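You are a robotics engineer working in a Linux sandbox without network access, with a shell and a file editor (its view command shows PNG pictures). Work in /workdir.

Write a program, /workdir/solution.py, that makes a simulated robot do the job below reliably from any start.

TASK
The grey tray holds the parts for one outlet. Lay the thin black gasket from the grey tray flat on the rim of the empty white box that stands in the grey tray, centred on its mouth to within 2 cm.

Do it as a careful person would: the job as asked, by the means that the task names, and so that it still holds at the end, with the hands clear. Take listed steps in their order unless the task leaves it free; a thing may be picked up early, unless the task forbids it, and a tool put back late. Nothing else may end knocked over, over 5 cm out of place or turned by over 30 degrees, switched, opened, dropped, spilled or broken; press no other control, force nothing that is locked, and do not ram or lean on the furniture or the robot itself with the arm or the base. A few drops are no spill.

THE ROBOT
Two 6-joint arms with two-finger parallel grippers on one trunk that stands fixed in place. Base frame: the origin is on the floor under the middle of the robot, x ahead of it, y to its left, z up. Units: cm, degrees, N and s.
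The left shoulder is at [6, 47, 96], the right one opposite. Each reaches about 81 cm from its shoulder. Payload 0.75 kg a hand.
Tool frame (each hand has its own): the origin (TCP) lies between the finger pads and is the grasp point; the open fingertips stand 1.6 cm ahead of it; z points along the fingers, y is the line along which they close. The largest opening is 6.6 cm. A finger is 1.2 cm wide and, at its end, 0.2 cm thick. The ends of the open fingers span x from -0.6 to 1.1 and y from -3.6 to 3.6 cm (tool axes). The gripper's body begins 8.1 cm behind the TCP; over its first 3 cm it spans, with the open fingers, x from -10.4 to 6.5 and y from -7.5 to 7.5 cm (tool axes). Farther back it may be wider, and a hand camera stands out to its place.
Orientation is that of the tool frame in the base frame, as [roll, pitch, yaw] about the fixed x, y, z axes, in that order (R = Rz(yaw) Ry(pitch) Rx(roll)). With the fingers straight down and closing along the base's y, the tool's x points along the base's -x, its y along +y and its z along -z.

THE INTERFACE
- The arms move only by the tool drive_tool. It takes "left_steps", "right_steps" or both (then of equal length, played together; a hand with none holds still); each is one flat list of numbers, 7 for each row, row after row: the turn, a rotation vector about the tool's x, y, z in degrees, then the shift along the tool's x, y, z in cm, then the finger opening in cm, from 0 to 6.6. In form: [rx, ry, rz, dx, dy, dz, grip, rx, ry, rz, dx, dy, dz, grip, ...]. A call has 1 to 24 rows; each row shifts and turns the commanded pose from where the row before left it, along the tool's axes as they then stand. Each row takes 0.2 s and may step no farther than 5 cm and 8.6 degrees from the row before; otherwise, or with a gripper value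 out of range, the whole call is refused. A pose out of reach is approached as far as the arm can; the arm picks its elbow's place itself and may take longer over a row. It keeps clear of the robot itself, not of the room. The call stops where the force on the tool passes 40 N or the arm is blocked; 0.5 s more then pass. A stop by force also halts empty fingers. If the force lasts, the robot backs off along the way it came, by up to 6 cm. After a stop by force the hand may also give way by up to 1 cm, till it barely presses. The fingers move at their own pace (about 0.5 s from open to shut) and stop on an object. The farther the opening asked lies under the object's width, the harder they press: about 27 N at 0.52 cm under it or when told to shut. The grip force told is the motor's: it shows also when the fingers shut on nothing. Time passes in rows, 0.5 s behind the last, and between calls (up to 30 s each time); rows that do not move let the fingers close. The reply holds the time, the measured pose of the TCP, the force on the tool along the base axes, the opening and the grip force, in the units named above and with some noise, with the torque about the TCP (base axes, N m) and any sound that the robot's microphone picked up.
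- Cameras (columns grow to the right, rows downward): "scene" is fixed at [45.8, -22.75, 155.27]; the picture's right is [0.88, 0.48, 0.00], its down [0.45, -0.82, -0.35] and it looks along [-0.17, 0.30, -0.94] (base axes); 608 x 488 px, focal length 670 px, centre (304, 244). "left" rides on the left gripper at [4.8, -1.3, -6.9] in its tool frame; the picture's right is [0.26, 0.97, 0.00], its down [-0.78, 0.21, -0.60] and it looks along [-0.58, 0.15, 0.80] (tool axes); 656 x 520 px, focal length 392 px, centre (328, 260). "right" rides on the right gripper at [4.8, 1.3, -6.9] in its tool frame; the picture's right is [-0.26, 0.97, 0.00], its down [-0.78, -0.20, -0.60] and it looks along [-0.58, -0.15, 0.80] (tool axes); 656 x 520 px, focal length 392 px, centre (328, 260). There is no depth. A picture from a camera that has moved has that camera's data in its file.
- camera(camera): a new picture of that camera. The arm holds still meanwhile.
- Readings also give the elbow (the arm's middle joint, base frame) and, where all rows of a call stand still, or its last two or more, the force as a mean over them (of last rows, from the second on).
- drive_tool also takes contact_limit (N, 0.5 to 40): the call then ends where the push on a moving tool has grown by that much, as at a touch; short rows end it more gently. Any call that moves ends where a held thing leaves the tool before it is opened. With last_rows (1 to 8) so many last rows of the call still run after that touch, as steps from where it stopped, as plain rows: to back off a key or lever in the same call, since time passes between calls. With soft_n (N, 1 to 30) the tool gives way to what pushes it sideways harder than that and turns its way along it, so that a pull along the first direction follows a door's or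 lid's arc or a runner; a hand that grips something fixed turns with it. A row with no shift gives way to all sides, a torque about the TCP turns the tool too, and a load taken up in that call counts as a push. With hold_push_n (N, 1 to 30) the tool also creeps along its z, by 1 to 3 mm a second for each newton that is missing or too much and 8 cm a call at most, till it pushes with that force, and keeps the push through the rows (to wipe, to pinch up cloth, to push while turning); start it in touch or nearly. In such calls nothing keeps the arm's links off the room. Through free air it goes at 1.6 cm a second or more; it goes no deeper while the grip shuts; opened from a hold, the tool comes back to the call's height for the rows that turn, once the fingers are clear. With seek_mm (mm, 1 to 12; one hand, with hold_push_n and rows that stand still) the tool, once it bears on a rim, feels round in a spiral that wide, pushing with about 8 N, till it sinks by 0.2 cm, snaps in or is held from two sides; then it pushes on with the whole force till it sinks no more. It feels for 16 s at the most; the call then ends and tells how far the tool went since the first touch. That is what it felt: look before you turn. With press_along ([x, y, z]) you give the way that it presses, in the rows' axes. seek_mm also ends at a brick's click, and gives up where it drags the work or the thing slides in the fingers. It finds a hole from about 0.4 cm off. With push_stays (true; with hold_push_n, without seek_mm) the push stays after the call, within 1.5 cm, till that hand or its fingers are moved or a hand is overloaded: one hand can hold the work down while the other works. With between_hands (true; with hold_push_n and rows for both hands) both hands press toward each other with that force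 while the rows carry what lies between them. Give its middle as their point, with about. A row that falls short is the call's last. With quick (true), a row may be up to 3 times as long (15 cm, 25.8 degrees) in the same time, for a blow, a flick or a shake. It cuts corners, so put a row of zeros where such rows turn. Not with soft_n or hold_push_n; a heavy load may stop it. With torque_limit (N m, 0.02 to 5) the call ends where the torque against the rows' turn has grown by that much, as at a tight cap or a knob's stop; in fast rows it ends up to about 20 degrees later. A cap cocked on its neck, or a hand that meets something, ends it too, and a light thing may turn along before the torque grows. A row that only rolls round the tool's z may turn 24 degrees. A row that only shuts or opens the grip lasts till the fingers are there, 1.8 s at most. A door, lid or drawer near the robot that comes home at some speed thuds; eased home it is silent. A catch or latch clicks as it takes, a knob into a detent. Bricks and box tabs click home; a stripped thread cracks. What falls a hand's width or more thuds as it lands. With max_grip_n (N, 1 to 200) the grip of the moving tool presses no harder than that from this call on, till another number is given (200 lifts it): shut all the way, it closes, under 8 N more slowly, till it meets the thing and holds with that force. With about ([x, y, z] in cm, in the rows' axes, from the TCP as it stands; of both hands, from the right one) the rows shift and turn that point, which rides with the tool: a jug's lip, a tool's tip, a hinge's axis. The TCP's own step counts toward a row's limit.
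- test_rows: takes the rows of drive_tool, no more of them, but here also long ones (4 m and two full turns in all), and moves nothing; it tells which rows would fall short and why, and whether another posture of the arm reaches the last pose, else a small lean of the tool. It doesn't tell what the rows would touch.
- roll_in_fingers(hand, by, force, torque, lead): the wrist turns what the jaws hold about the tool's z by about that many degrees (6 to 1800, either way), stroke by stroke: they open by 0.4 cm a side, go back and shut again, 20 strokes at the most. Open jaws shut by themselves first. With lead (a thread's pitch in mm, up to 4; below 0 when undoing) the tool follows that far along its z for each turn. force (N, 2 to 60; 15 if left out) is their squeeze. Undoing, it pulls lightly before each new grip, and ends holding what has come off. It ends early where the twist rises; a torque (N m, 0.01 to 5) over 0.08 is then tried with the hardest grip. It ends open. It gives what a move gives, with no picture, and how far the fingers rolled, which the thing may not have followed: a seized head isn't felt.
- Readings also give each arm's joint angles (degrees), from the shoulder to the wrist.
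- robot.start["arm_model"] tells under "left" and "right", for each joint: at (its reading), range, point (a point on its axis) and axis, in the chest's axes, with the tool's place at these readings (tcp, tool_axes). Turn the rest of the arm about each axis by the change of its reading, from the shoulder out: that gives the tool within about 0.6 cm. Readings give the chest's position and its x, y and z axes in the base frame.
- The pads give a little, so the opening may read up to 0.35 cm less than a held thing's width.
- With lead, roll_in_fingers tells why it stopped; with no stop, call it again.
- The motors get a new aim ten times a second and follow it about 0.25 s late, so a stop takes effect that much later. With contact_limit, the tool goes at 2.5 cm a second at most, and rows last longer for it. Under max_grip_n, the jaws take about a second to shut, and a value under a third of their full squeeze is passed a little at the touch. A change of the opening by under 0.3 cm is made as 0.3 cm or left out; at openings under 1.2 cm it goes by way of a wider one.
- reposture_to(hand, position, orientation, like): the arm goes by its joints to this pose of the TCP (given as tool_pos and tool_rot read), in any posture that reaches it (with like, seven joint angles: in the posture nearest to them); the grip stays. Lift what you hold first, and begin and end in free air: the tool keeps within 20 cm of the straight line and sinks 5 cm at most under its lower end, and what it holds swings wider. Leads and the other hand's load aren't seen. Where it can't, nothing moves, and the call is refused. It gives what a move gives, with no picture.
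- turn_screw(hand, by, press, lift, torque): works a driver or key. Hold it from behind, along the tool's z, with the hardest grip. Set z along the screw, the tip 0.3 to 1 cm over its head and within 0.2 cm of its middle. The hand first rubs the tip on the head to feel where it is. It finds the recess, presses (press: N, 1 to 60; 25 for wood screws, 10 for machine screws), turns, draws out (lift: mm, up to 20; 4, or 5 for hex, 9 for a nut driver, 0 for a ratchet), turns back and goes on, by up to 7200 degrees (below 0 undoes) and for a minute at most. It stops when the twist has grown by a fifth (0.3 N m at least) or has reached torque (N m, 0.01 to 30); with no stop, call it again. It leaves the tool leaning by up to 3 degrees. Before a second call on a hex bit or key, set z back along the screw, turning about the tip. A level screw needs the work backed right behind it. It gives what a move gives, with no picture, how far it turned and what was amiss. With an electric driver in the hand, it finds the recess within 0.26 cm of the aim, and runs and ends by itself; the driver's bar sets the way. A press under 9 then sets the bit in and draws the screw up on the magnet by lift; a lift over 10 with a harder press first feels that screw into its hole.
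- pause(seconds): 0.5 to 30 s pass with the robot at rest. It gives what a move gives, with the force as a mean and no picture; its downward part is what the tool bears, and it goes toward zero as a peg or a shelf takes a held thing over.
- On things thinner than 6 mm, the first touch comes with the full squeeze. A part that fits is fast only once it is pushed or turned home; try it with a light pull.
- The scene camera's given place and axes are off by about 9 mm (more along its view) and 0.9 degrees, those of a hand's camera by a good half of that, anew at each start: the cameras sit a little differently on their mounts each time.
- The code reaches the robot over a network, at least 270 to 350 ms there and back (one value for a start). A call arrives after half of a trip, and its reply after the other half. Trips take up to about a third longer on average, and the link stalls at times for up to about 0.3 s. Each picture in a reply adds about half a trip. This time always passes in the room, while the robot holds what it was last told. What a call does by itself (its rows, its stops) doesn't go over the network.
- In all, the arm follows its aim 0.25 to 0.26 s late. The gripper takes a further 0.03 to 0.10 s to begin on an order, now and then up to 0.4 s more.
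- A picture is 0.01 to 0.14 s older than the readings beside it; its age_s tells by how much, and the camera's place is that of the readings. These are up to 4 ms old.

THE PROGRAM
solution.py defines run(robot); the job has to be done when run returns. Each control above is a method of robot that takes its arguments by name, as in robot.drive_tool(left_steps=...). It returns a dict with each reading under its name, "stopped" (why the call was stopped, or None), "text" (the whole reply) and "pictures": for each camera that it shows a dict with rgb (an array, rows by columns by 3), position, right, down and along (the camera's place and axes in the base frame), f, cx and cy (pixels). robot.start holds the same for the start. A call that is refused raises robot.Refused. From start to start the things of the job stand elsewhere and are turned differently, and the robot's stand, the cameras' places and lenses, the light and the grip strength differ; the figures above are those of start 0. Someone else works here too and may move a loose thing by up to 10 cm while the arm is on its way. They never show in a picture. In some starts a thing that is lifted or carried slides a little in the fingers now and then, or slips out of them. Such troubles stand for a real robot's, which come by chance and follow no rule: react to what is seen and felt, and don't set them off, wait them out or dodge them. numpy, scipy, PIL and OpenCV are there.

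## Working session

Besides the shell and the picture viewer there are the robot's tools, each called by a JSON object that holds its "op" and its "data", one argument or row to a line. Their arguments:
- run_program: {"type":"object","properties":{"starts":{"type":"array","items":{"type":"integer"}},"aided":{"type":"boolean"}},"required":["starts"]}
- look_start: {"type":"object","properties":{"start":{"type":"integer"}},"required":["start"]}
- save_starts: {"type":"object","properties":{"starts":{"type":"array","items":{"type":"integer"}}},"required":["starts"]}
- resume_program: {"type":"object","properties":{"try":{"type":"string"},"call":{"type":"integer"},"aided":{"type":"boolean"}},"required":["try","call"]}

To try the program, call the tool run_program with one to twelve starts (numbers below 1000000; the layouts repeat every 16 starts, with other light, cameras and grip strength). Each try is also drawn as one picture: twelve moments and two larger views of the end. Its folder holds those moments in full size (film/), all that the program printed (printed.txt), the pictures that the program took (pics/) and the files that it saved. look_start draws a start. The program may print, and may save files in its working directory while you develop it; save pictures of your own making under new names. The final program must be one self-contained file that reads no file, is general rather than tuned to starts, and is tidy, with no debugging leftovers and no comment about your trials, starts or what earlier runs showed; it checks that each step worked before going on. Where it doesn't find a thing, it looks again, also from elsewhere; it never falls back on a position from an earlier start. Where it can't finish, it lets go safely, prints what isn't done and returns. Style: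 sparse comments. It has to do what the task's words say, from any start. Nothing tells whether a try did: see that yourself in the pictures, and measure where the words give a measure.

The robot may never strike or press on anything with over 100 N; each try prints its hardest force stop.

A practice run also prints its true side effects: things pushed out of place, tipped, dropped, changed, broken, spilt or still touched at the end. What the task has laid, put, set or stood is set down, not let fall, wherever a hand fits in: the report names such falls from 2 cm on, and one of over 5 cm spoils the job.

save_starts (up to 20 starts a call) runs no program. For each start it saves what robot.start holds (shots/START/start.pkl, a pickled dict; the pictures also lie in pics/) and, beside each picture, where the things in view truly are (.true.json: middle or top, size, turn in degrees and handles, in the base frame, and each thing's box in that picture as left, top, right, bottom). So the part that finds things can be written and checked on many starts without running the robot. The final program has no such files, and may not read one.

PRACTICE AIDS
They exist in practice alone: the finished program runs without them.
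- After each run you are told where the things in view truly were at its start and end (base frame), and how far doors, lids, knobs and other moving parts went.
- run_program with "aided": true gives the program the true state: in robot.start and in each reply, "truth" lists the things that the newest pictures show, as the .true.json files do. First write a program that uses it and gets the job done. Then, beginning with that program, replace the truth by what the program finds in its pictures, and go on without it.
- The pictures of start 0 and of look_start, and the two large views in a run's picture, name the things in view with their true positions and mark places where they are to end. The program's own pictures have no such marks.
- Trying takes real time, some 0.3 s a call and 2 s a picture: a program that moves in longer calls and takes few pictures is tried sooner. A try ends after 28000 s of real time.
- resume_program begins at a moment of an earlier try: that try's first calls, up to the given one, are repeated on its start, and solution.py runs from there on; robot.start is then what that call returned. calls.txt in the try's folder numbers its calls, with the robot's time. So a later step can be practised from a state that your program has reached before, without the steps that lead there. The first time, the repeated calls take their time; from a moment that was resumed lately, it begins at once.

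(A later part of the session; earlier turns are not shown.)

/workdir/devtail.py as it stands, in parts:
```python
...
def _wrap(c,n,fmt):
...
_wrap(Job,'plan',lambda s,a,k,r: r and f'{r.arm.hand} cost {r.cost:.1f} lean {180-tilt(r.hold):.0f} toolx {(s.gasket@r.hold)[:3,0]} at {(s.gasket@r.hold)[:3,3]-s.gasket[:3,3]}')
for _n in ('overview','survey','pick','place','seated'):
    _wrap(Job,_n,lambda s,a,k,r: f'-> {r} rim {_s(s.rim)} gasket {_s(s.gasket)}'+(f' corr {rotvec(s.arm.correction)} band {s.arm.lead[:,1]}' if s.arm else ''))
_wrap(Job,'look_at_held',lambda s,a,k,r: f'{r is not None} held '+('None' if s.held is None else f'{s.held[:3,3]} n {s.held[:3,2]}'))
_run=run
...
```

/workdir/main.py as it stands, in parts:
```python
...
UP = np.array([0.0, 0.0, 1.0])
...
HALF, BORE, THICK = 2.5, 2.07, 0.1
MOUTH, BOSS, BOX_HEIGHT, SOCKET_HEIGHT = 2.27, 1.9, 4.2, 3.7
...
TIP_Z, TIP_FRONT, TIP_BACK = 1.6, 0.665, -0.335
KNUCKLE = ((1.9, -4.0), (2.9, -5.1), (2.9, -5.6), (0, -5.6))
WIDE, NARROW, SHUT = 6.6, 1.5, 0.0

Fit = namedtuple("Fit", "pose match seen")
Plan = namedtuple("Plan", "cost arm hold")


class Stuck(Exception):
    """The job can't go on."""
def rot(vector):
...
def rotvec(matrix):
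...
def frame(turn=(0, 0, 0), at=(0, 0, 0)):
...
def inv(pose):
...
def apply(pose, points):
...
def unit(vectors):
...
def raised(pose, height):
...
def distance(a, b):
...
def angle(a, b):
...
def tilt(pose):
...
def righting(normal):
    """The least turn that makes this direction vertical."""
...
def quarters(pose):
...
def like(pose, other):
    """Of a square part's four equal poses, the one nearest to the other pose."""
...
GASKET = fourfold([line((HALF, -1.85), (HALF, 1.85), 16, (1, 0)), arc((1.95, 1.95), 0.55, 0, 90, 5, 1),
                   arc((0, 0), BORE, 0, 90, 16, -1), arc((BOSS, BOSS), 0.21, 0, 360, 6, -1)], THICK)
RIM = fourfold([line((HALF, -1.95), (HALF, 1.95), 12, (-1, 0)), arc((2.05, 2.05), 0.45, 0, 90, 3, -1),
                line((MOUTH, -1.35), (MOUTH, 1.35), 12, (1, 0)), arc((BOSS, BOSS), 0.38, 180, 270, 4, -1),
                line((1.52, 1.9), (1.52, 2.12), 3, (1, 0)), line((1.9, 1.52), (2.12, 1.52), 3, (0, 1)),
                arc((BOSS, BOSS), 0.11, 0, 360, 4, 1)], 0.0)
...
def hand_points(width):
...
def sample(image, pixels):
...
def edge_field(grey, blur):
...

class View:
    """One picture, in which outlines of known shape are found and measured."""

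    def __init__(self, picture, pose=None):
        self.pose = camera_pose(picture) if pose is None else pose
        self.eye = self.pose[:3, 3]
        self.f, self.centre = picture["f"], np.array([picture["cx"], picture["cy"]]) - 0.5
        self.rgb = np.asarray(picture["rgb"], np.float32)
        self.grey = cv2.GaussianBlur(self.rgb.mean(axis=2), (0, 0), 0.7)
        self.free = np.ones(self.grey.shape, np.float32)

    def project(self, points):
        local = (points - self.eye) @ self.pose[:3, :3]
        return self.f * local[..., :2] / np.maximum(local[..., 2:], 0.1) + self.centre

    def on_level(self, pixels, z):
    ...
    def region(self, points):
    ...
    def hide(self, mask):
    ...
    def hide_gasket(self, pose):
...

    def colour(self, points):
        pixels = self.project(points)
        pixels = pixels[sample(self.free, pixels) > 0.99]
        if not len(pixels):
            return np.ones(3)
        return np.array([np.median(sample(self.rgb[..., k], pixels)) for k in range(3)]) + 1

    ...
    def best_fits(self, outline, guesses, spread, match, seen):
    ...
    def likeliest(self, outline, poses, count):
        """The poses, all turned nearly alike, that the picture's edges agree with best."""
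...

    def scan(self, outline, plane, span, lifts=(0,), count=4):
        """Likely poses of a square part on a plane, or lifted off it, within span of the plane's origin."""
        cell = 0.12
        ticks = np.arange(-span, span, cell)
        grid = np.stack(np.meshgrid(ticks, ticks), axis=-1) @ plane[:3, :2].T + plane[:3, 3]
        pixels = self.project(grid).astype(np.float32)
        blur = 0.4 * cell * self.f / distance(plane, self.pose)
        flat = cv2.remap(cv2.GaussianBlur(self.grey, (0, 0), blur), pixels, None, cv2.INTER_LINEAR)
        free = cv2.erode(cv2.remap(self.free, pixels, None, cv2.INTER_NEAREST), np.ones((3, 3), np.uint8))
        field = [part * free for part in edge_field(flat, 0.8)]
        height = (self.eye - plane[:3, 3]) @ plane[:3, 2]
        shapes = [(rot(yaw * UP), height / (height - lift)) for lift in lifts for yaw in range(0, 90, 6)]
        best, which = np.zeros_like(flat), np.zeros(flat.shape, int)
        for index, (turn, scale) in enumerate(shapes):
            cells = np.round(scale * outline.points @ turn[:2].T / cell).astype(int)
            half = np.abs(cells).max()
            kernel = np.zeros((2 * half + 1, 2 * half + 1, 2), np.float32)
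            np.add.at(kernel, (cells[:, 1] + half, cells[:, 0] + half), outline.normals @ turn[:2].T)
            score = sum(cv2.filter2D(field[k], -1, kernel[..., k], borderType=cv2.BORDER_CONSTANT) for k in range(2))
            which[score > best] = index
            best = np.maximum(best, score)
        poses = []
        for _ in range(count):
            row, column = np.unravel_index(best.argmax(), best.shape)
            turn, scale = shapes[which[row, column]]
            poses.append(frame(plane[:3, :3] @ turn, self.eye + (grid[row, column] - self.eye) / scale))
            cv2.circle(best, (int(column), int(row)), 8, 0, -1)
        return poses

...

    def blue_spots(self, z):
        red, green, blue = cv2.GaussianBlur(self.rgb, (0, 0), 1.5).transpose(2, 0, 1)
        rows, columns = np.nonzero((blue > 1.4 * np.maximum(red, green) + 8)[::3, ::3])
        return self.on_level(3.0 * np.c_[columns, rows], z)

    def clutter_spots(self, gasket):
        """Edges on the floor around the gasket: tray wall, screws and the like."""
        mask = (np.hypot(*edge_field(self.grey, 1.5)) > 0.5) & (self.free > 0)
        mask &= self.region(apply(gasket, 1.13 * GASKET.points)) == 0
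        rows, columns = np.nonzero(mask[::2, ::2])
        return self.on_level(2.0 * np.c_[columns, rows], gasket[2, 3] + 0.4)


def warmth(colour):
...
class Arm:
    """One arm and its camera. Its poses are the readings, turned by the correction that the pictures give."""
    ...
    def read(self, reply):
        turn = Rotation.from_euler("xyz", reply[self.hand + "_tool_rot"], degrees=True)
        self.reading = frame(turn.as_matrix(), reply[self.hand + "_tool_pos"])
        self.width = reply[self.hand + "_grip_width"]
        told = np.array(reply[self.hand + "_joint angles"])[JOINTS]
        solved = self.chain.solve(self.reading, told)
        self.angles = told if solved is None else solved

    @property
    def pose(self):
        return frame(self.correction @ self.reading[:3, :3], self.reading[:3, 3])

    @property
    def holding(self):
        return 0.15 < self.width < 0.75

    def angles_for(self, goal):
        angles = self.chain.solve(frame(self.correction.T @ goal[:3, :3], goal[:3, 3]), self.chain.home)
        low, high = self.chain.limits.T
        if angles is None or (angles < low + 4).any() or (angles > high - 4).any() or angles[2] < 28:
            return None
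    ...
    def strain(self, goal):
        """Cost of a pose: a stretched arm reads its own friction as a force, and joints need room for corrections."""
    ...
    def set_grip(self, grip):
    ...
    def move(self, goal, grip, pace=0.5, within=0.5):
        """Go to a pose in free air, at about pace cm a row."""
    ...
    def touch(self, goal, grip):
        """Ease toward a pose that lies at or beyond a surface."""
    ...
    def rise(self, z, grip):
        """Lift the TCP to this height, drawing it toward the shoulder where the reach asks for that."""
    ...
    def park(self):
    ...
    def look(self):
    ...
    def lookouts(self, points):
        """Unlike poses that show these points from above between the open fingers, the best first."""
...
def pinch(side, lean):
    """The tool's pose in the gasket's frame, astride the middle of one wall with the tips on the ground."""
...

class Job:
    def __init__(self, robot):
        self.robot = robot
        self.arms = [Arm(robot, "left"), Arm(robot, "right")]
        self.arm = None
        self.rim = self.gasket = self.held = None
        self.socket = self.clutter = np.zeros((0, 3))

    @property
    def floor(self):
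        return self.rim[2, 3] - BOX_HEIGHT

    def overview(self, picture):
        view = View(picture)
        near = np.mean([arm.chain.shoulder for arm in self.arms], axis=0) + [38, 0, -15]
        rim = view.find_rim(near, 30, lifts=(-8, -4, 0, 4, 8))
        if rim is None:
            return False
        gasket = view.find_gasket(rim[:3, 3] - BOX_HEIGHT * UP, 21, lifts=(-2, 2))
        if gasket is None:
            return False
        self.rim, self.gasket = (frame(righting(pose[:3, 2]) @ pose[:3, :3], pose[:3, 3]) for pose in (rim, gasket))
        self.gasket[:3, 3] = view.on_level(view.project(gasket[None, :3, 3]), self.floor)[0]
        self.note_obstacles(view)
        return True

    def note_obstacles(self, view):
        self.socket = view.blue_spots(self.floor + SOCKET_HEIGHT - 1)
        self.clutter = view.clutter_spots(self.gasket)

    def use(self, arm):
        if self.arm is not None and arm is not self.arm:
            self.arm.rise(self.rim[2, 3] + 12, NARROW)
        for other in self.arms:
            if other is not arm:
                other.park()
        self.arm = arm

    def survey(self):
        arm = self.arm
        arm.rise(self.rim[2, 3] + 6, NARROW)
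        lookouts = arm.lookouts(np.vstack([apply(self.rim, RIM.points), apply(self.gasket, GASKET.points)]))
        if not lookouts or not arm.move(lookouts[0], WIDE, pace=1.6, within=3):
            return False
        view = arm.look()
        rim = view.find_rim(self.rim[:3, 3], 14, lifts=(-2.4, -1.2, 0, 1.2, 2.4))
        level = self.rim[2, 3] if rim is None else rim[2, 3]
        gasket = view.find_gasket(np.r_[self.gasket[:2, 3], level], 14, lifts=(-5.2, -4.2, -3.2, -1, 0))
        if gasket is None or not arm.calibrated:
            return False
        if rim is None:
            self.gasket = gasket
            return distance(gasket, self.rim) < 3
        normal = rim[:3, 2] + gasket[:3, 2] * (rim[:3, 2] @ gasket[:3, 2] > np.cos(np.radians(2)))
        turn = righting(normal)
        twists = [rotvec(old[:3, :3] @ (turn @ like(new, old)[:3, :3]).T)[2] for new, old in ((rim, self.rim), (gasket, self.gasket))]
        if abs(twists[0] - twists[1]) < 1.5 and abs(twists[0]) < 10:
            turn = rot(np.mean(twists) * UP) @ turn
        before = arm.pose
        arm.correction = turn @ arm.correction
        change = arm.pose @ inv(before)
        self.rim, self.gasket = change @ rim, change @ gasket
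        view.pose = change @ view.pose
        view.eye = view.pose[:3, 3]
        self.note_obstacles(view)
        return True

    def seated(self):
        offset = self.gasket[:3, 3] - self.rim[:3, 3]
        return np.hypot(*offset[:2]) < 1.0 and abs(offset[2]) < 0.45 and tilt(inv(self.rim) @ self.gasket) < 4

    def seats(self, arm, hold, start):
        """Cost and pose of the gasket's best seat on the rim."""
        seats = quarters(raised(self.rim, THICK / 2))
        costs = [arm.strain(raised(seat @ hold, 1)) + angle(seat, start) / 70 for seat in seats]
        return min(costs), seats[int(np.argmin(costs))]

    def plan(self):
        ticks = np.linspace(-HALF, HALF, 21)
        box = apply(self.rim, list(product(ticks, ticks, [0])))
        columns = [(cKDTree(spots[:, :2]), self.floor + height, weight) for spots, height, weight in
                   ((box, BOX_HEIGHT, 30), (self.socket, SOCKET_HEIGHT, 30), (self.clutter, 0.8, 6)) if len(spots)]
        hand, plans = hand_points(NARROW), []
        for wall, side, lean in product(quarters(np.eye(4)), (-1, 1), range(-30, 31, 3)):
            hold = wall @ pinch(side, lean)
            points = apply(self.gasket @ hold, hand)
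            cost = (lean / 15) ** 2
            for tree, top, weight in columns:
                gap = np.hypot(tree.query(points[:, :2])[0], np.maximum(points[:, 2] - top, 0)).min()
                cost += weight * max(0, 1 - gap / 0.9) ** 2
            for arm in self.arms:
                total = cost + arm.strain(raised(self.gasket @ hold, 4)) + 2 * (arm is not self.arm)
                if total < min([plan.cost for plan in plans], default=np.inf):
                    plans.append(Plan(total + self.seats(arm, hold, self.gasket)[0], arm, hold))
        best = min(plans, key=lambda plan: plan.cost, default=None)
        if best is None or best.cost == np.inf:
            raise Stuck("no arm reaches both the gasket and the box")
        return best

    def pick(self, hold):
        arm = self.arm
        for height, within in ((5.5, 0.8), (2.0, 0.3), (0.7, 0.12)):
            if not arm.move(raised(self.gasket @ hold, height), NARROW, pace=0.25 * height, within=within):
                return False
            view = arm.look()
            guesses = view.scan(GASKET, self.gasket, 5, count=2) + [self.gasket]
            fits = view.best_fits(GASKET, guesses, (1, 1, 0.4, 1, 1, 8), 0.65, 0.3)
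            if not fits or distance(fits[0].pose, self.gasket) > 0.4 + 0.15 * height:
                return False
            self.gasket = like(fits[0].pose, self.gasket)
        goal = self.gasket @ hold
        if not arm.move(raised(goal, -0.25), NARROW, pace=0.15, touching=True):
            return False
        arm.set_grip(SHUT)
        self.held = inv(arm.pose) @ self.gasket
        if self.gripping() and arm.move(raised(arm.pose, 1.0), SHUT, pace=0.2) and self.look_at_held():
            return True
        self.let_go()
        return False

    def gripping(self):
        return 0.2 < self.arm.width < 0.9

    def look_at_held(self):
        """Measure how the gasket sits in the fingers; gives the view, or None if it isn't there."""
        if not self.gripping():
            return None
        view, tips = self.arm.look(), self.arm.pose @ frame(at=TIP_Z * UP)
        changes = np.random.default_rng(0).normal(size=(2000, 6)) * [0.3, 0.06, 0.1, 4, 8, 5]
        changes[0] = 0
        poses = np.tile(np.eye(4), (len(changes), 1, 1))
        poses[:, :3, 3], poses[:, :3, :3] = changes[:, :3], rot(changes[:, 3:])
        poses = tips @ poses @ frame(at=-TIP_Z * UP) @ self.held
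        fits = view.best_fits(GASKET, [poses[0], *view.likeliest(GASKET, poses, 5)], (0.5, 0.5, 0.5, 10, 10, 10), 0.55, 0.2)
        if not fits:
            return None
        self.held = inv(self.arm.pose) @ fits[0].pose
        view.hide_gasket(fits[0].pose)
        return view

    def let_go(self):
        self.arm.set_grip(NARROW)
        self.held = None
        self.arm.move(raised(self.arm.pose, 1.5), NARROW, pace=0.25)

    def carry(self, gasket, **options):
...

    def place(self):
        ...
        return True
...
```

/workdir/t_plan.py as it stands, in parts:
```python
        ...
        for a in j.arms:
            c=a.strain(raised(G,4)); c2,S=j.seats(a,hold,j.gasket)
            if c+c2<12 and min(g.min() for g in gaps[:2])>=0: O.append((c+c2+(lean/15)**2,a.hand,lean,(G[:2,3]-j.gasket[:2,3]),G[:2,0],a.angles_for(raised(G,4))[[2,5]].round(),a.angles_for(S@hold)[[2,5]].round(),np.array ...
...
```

View /workdir/pics/m.png

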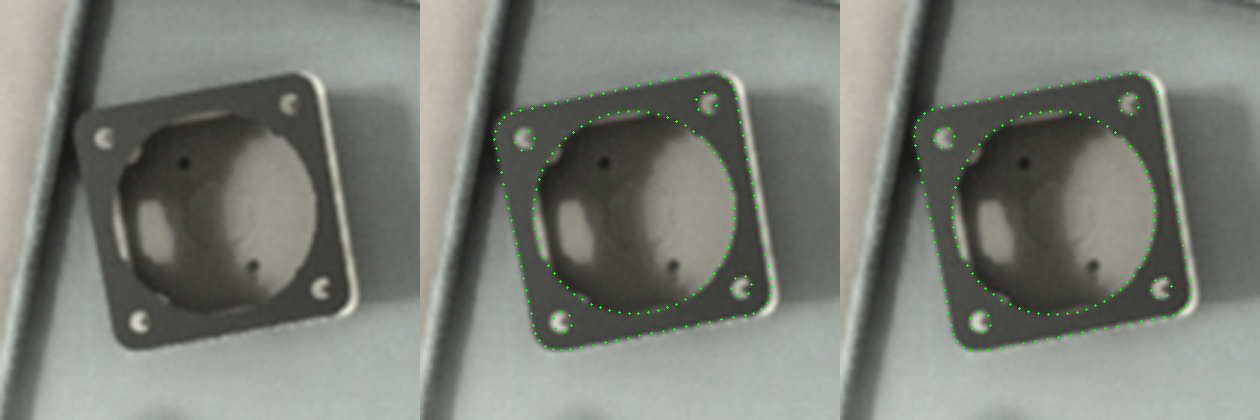

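```bash
cd /workdir && python3 - <<'E'
s=open('main.py').read()
def rep(a,b):
    global s
    assert s.count(a)==1,(s.count(a),a)
    s=s.replace(a,b)
a=s.index("    def scan(self, outline"); b=s.index("    def blue_spots")
s=s[:a]+'''    def scan(self, outline, plane, span, lifts=(0,), count=3):
        """Likely poses of a square part within span of a plane's origin: count of them for each lift off the plane."""
        cell = 0.12
        ticks = np.arange(-span, span, cell)
        grid = np.stack(np.meshgrid(ticks, ticks), axis=-1) @ plane[:3, :2].T + plane[:3, 3]
        pixels = self.project(grid).astype(np.float32)
        blur = 0.4 * cell * self.f / distance(plane, self.pose)
        flat = cv2.remap(cv2.GaussianBlur(self.grey, (0, 0), blur), pixels, None, cv2.INTER_LINEAR)
        free = cv2.erode(cv2.remap(self.free, pixels, None, cv2.INTER_NEAREST), np.ones((3, 3), np.uint8))
        field = [part * free for part in edge_field(flat, 0.8)]
        height = (self.eye - plane[:3, 3]) @ plane[:3, 2]
        turns, poses = rot(np.outer(range(0, 90, 6), UP)), []
        for scale in height / (height - np.array(lifts)):
            scores = np.array([correlate(field, scale / cell * outline.points @ turn[:2].T, outline.normals @ turn[:2].T)
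                               for turn in turns])
            best = scores.max(axis=0)
            for _ in range(count):
                row, column = np.unravel_index(best.argmax(), best.shape)
                turn = turns[scores[:, row, column].argmax()]
                poses.append(frame(plane[:3, :3] @ turn, self.eye + (grid[row, column] - self.eye) / scale))
                cv2.circle(best, (int(column), int(row)), 8, 0, -1)
        return poses

    def find_rim(self, near, span, lifts, seen=0.6):
        """The rim of an open white box that doesn't stand in a carton."""
        guesses = self.scan(RIM, frame(at=near), span, lifts)
        for fit in self.best_fits(RIM, guesses, (1, 1, 3, 4, 4, 8), 0.72, seen):
            white = self.colour(apply(fit.pose, RIM.points + 0.1 * RIM.normals))
            ground = self.colour(apply(fit.pose, 4.3 * unit(RIM.points) - BOX_HEIGHT * UP))
            if warmth(ground) < warmth(white) + 0.2:
                return fit.pose
        return None

    def find_gasket(self, near, span, lifts):
        """A gasket that lies about level, and not in a carton."""
        guesses = self.scan(GASKET, frame(at=near), span, lifts)
        for fit in self.best_fits(GASKET, guesses, (1, 1, 3, 8, 8, 8), 0.7, 0.5):
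            if warmth(self.colour(apply(fit.pose, 1.4 * unit(GASKET.points)))) < 0.35:
                return fit.pose
        return None

'''+s[b:]
rep('''class View:
''','''def correlate(field, points, normals):
    cells = np.round(points).astype(int)
    half = np.abs(cells).max()
    kernel = np.zeros((2 * half + 1, 2 * half + 1, 2), np.float32)
    np.add.at(kernel, (cells[:, 1] + half, cells[:, 0] + half), normals)
    return sum(cv2.filter2D(field[k], -1, kernel[..., k], borderType=cv2.BORDER_CONSTANT) for k in range(2))


class View:
''')
rep('''        self.eye = self.pose[:3, 3]
        self.f,''','''        self.f,''')
rep('''    def project(self, points):''','''    @property
    def eye(self):
        return self.pose[:3, 3]

    def project(self, points):''')
rep('''    def colour(self, points):''','''    def hide_box(self, rim, gasket):
        """Hide the box where it can stand in front of the gasket."""
        if apply(gasket, GASKET.points)[:, 2].max() < rim[2, 3] - BOX_HEIGHT + 1.5:
            top = apply(rim, RIM.points)
            self.hide(self.region(np.vstack([top, top - BOX_HEIGHT * UP])))

    def colour(self, points):''')
a=s.index("class Job:")
s=s[:a]+'''class Job:
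    def __init__(self, robot):
        self.robot = robot
        self.arms = [Arm(robot, "left"), Arm(robot, "right")]
        self.ahead = np.mean([arm.chain.shoulder for arm in self.arms], axis=0) + WORK_AREA
        self.arm = None
        self.rim = self.gasket = None
        self.rim_in_sight = False
        self.grasp = self.held = None  # the tool's pose as it took the gasket; the gasket's pose in the tool
        self.socket = self.clutter = np.zeros((0, 3))
        self.failed = []

    @property
    def floor(self):
        return self.rim[2, 3] - BOX_HEIGHT

    def use(self, arm):
        if self.arm is not None and arm is not self.arm:
            self.clear()
        for other in self.arms:
            if other is not arm:
                other.park()
        self.arm = arm

    def clear(self):
        if self.rim is not None:
            self.arm.rise(self.rim[2, 3] + 7, WIDE if self.arm.width > 2 * NARROW else NARROW)

    def overview(self, picture):
        """Find both parts roughly with the scene camera."""
        view = View(picture)
        rim = view.find_rim(self.ahead, 30, np.arange(-8, 9, 4))
        gasket = None if rim is None else view.find_gasket(rim[:3, 3] - BOX_HEIGHT * UP, 21, (-2, 2))
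        if gasket is None:
            return False
        self.rim, self.gasket = (frame(righting(pose[:3, 2]) @ pose[:3, :3], pose[:3, 3]) for pose in (rim, gasket))
        self.gasket[:3, 3] = view.on_level(view.project(gasket[None, :3, 3]), self.floor)[0]
        self.note_obstacles(view)
        return True

    def note_obstacles(self, view):
        self.socket = view.blue_spots(self.floor + SOCKET_HEIGHT - 1)
        self.clutter = view.clutter_spots(self.gasket, self.floor)

    def survey(self, spot=None):
        """Measure both parts with the hand camera, around a spot or where they were last seen."""
        self.clear()
        if spot is None:
            points = np.vstack([apply(self.rim, RIM.points), apply(self.gasket, GASKET.points)])
        else:
            points = spot + RIM.points
        for pose in self.arm.lookouts(points)[:3 if spot is None else 1]:
            if self.arm.move(pose, WIDE, pace=1.6, within=3):
                view = self.arm.look()
                if self.arm.calibrated and self.measure(view, points.mean(axis=0)):
                    return True
        return False

    def measure(self, view, near):
        known = self.rim is not None
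        steps = 2 if known else 6
        rim = view.find_rim(np.r_[near[:2], self.rim[2, 3] if known else near[2]], 17, 1.2 * np.arange(-steps, steps + 1))
        if rim is None and not known:
            return False
        level = (self.rim if rim is None else rim)[2, 3]
        gasket = view.find_gasket(np.r_[near[:2], level], 17, np.arange(-5.4, 1.3, 1.1))
        if gasket is None:
            self.rim = self.rim if rim is None else rim
            return False
        if rim is None:
            view.hide_gasket(gasket)
            rim = self.rim_under(view, gasket)
        elif tilt(inv(rim) @ gasket) < 2.5:
            change = self.level(rim, gasket)
            rim, gasket, view.pose = change @ rim, change @ gasket, change @ view.pose
        self.rim_in_sight = rim is not None
        self.rim, self.gasket = rim if self.rim_in_sight else self.rim, gasket
        self.note_obstacles(view)
        return self.rim_in_sight or self.seated()

    def rim_under(self, view, gasket):
        """The part of the rim that a gasket on it leaves in sight."""
        plane = raised(gasket, -THICK / 2) if tilt(gasket) < FLAT and gasket[2, 3] > self.floor + 3 else self.rim
        fits = view.best_fits(RIM, view.scan(RIM, plane, 8), (1, 1, 0.3, 1, 1, 8), 0.7, 0.3)
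        return fits[0].pose if fits else None

    def level(self, rim, gasket):
        """Correct the hand's orientation so that the parts lie level and, unless moved, turned as before."""
        turn = righting(rim[:3, 2] + gasket[:3, 2])
        if self.gasket is not None:
            twists = [rotvec(old[:3, :3] @ (turn @ like(new, old)[:3, :3]).T)[2]
                      for new, old in ((rim, self.rim), (gasket, self.gasket))]
            if abs(twists[0] - twists[1]) < 1.5 and abs(twists[0]) < 10:
                turn = rot(np.mean(twists) * UP) @ turn
        before = self.arm.pose
        self.arm.correction = turn @ self.arm.correction
        return self.arm.pose @ inv(before)

    def find_parts(self):
        if self.gasket is not None and self.survey():
            return
        self.use(None)
        if self.overview(self.robot.camera(camera="scene")["pictures"]["scene"]):
            self.use(self.plan().arm)
            if self.survey():
                return
        for arm, aside, forward in product(self.arms, (4, 16), (2, -8, 12)):
            self.use(arm)
            if self.survey(self.ahead + [forward, np.sign(arm.chain.shoulder[1]) * aside, 0]):
                return
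        raise Stuck("the box and the gasket can't both be found")

    def seated(self):
        """With the rim all covered, its place is known only from another posture, and so less exactly."""
        offset = self.gasket[:3, 3] - self.rim[:3, 3]
        return np.hypot(*offset[:2]) < (1.3 if self.rim_in_sight else 2) and abs(offset[2]) < 1.3 and tilt(self.gasket) < FLAT

    def best_seat(self, arm, hold, start):
        """Cost and pose of the gasket's best seat on the rim."""
        seats = quarters(raised(self.rim, THICK / 2))
        costs = [arm.strain(raised(seat @ hold, 1)) + angle(seat, start) / 70 for seat in seats]
        return min(costs), seats[int(np.argmin(costs))]

    def plan(self):
        """Choose the arm and the hold that keep clear of the other parts and reach both places with ease."""
        ticks = np.linspace(-HALF, HALF, 21)
        box = apply(self.rim, list(product(ticks, ticks, [0])))
        columns = [(cKDTree(spots[:, :2]), self.floor + height, weight) for spots, height, weight in
                   ((box, BOX_HEIGHT, 30), (self.socket, SOCKET_HEIGHT, 30), (self.clutter, 0.8, 6)) if len(spots)]
        hand, best = hand_points(NARROW), Plan(np.inf, None, None)
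        for wall, side, lean in product(quarters(np.eye(4)), (-1, 1), range(-21, 34, 3)):
            hold = wall @ pinch(side, lean)
            tool = self.gasket @ hold
            points = apply(tool, hand)
            cost = (lean / (15 if lean > 0 else 8)) ** 2
            cost += 3 * sum(distance(tool, other) < 1.5 and angle(tool, other) < 60 for other in self.failed)
            for tree, top, weight in columns:
                gap = np.hypot(tree.query(points[:, :2])[0], np.maximum(points[:, 2] - top, 0)).min()
                cost += weight * max(0, 1 - gap / 0.9) ** 2
            for arm in self.arms:
                total = cost + 2 * (arm is not self.arm)
                if total < best.cost:
                    total += arm.strain(raised(tool, 4)) + self.best_seat(arm, hold, self.gasket)[0]
                    best = min(best, Plan(total, arm, hold), key=lambda plan: plan.cost)
        if best.arm is None:
            raise Stuck("no arm reaches both the gasket and the box")
        return best

    def track_rim(self, view):
        guesses = view.scan(RIM, self.rim, 6, (-0.4, 0, 0.4), count=2) + [self.rim]
        fits = view.best_fits(RIM, guesses, (1, 1, 0.3, 0.5, 0.5, 8), 0.65, 0.2)
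        return like(fits[0].pose, self.rim) if fits else None

    def approach(self, hold, height):
        """Come to this height over the grasp and measure again; False if a part isn't where it was."""
        if not self.arm.move(raised(self.gasket @ hold, height), NARROW, pace=0.25 * height, within=0.2 * height):
            return False
        view = self.arm.look()
        rim = self.track_rim(view)
        in_sight = sample(view.free, view.project(apply(self.rim, RIM.points))).mean()
        view.hide_box(self.rim, self.gasket)
        guesses = view.scan(GASKET, self.gasket, 5, count=2) + [self.gasket]
        fits = view.best_fits(GASKET, guesses, (1, 1, 0.4, 1, 1, 8), 0.7, 0.25)
        if not fits or distance(fits[0].pose, self.gasket) > 0.5 + 0.2 * height:
            return False
        self.rim = frame(at=fits[0].pose[:3, 3] - self.gasket[:3, 3]) @ self.rim
        self.gasket = like(fits[0].pose, self.gasket)
        return in_sight < 0.6 or (rim is not None and distance(rim, self.rim) < 1)

    def pick(self, hold):
        arm = self.arm
        if not self.approach(hold, 5.8):
            return False
        for depth in (0.55, 0.9):
            if not self.approach(hold, 1.5) or not arm.touch(raised(self.gasket @ hold, -depth), NARROW):
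                return False
            arm.set_grip(SHUT)
            self.grasp, self.held = arm.pose, inv(arm.pose) @ self.gasket
            if arm.holding and arm.move(raised(arm.pose, 1.2), SHUT, pace=0.2) and self.track_held(arm.look()):
                return True
            self.put_back()
        return False

    def track_held(self, view):
        """Measure how the gasket sits in the fingers."""
        changes = np.random.default_rng(0).normal(size=(3000, 6)) * [0.3, 0.06, 0.1, 4, 10, 5]
        changes[0] = 0
        poses = np.tile(np.eye(4), (len(changes), 1, 1))
        poses[:, :3, 3], poses[:, :3, :3] = changes[:, :3], rot(changes[:, 3:])
        poses = self.arm.pose @ frame(at=TIP_Z * UP) @ poses @ frame(at=-TIP_Z * UP) @ self.held
        fits = view.best_fits(GASKET, [poses[0], *view.likeliest(GASKET, poses, 6)], (0.5, 0.5, 0.5, 10, 10, 10), 0.55, 0.2)
        if fits:
            self.held = inv(self.arm.pose) @ fits[0].pose
        return bool(fits)

    def carry(self, gasket, **options):
        return self.arm.move(gasket @ inv(self.held), SHUT, **options)

    def sight_rim(self, seat, height):
        """Hold the gasket beside its seat, so that the camera sees the rim past it, and measure both."""
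        tool = seat @ inv(self.held)
        aside = -1.3 * unit(tool[:3, 0] * [1, 1, 0]) + 0.9 * unit((tool[:3, 3] - seat[:3, 3]) * [1, 1, 0])
        if not self.carry(frame(at=aside + height * UP) @ seat, pace=0.8):
            return None
        view = self.arm.look()
        self.track_held(view)
        view.hide_gasket(self.arm.pose @ self.held)
        return self.track_rim(view)

    def place(self):
        arm = self.arm
        gasket = arm.pose @ self.held
        lowest = apply(gasket, GASKET.points)[:, 2].min()
        if not self.carry(raised(gasket, max(0.3, self.rim[2, 3] + CLEARANCE - lowest)), within=0.4):
            return False
        seat = self.best_seat(arm, inv(self.held), gasket)[1]
        for _ in range(3):
            rim = self.sight_rim(seat, CLEARANCE)
            if rim is None:
                return False
            shift, self.rim = distance(rim, self.rim), rim
            seat = like(raised(rim, THICK / 2), seat)
            if shift < 1.2:
                break
        if not self.carry(raised(seat, 0.7), pace=0.3, within=0.3):
            return False
        self.track_held(arm.look())
        if not arm.touch(raised(seat, -0.1) @ inv(self.held), SHUT) and arm.holding:
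            return False
        self.let_go()
        return True

    def let_go(self):
        arm = self.arm
        self.gasket, self.held = arm.pose @ self.held, None
        arm.set_grip(NARROW)
        arm.move(raised(arm.pose, 1.5), NARROW, pace=0.25, within=0.7)

    def put_back(self):
        """Set the gasket down where it was taken, unless it has slipped out."""
        arm = self.arm
        if arm.holding and distance(arm.pose, self.grasp) > 0.3:
            over = raised(self.grasp, max(arm.pose[2, 3] - self.grasp[2, 3], 1))
            if distance(over, arm.pose) > 1:
                arm.move(raised(arm.pose, 1), SHUT)
                arm.move(raised(over, 1), SHUT)
            if arm.holding and arm.move(raised(self.grasp, 1), SHUT):
                arm.touch(self.grasp, SHUT)
        self.let_go()

    def work(self):
        if self.overview(self.robot.start["pictures"]["scene"]):
            self.use(self.plan().arm)
        self.find_parts()
        for _ in range(ATTEMPTS):
            if self.seated():
                break
            plan = self.plan()
            tool = self.gasket @ plan.hold
            if plan.arm is not self.arm:
                self.use(plan.arm)
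            elif not (self.pick(plan.hold) and self.place()):
                self.failed.append(tool)
                if self.held is not None:
                    self.put_back()
            self.find_parts()
        if not self.seated():
            raise Stuck(f"{ATTEMPTS} attempts at it have failed")

    def withdraw(self):
        if self.held is not None:
            self.put_back()
        if self.arm is not None:
            self.clear()


def run(robot):
    job = Job(robot)
    try:
        job.work()
        print("Done: the gasket lies flat on the rim of the box.")
    except Stuck as trouble:
        print(f"Not done: the gasket isn't laid on the box, as {trouble}.")
    finally:
        job.withdraw()
'''
rep('''WIDE, NARROW, SHUT = 6.6, 1.5, 0.0
''','''WIDE, NARROW, SHUT = 6.6, 1.5, 0.0
WORK_AREA = np.array([38.0, 0.0, -15.0])  # middle of the space that is searched, from between the shoulders

CLEARANCE, FLAT, ATTEMPTS = 1.3, 7, 10
''')
rep("def clutter_spots(self, gasket):","def clutter_spots(self, gasket, floor):")
rep("gasket[2, 3] + 0.4)","floor + 0.45)")
open('main.py','w').write(s)
d=open('devtail.py').read()
d=d.replace("('overview','survey','pick','place','seated')","('overview','measure','approach','pick','place','put_back')").replace(" band {s.arm.lead[:,1]}","").replace("_wrap(Job,'look_at_held',lambda s,a,k,r: f'{r is not None} held '","_wrap(Job,'track_held',lambda s,a,k,r: f'{r} held '")
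open('devtail.py','w').write(d)
E
sed -i 's/j\.seats(/j.best_seat(/' t_scene.py t_plan.py; python3 t_scene.py $(seq 0 15)
```

```text
0 [1, 1] [-1.13 -1.29  0.36] [-1.23 -1.28  0.26] 2.6s 0.7s r c5.9 lean21 x [0.1  0.93 0.36] at [-2.31 -0.1 ] [ 80. 125.] [  61. -164.]
1 [1, 1] [-0.25 -0.82 -0.28] [-0.21 -0.77 -0.38] 2.6s 0.4s r c1.0 lean3 x [0.09 0.99 0.05] at [ 2.25 -0.46] [ 74. 136.] [  65. -151.]
2 [1, 1] [-0.2   0.57 -0.34] [-0.03  0.59 -0.44] 2.6s 0.4s r c1.7 lean18 x [0.08 0.95 0.31] at [-2.3  -0.08] [ 82. 131.] [ 62. 150.]
3 [1, 1] [ 0.55 -0.69  0.84] [ 0.62 -0.68  0.74] 2.5s 0.4s r c2.2 lean21 x [0.09 0.93 0.36] at [-2.31 -0.14] [ 74. 124.] [ 61. 142.]
4 [1, 1] [0.16 0.51 1.09] [0.24 0.53 0.99] 2.7s 0.4s r c2.5 lean18 x [0.09 0.95 0.31] at [-2.3  -0.05] [ 81. 124.] [ 57. 105.]
5 [1, 1] [ 0.33 -0.4  -0.87] [ 0.43 -0.44 -0.97] 2.6s 0.3s r c0.8 lean3 x [-0.1  -0.99 -0.05] at [-2.27  0.3 ] [ 81. -40.] [ 58. -20.]
6 [1, 1] [-0.76  2.59  1.08] [-0.81  2.7   0.98] 2.6s 0.3s r c0.3 lean6 x [0.11 0.99 0.1 ] at [-2.29  0.09] [ 80. 142.] [ 62. 143.]
7 [1, 1] [-0.18 -0.86  0.37] [-0.23 -0.86  0.27] 2.6s 0.5s l c2.6 lean15 x [-0.12 -0.96  0.26] at [-2.24  0.49] [ 59. 129.] [61. 67.]
8 [1, 1] [0.35 0.7  1.05] [0.55 0.7  0.95] 2.5s 0.4s l c1.2 lean15 x [-0.09 -0.96  0.26] at [-2.26  0.42] [ 63. 129.] [ 78. 127.]
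9 [1, 1] [-0.7   1.12  0.99] [-0.68  1.25  0.89] 2.5s 0.6s r c4.0 lean24 x [0.1  0.91 0.41] at [-2.32 -0.17] [ 88. 126.] [  57. -151.]
10 [1, 1] [-0.74 -0.76 -0.92] [-0.75 -0.76 -1.02] 2.5s 0.5s r c7.6 lean24 x [0.1  0.91 0.41] at [-2.32 -0.17] [ 69. 128.] [ 45. 146.]
11 [1, 1] [-1.26 -0.7   0.1 ] [-1.38 -0.75 -0.  ] 2.6s 0.5s r c8.5 lean24 x [0.1  0.91 0.41] at [-2.32 -0.16] [ 70. 129.] [ 47. 154.]
12 [1, 1] [-0.02  0.39  0.15] [0.05 0.44 0.05] 2.8s 0.3s l c0.2 lean0 x [-0.09 -1.    0.  ] at [-2.26  0.38] [ 64. 135.] [ 81. 145.]
13 [1, 1] [ 0.58 -0.19 -0.24] [ 0.76 -0.22 -0.34] 2.5s 0.2s l c0.1 lean0 x [-0.1 -1.   0. ] at [-2.26  0.39] [ 75. 131.] [ 97. 132.]
14 [1, 1] [ 0.17  0.46 -0.14] [ 0.17  0.47 -0.24] 2.5s 0.3s l c1.3 lean15 x [-0.1  -0.96  0.26] at [-2.25  0.46] [ 63. 127.] [ 82. 136.]
15 [1, 1] [ 0.94 -0.07  0.07] [ 0.99 -0.09 -0.03] 2.8s 0.6s r c4.9 lean24 x [0.1  0.91 0.41] at [-2.32 -0.17] [ 75. 122.] [ 53. 156.]
```

```bash
cd /workdir && cat main.py devtail.py > solution.py && python3 -c "import solution"
```

```text
(no output)
```

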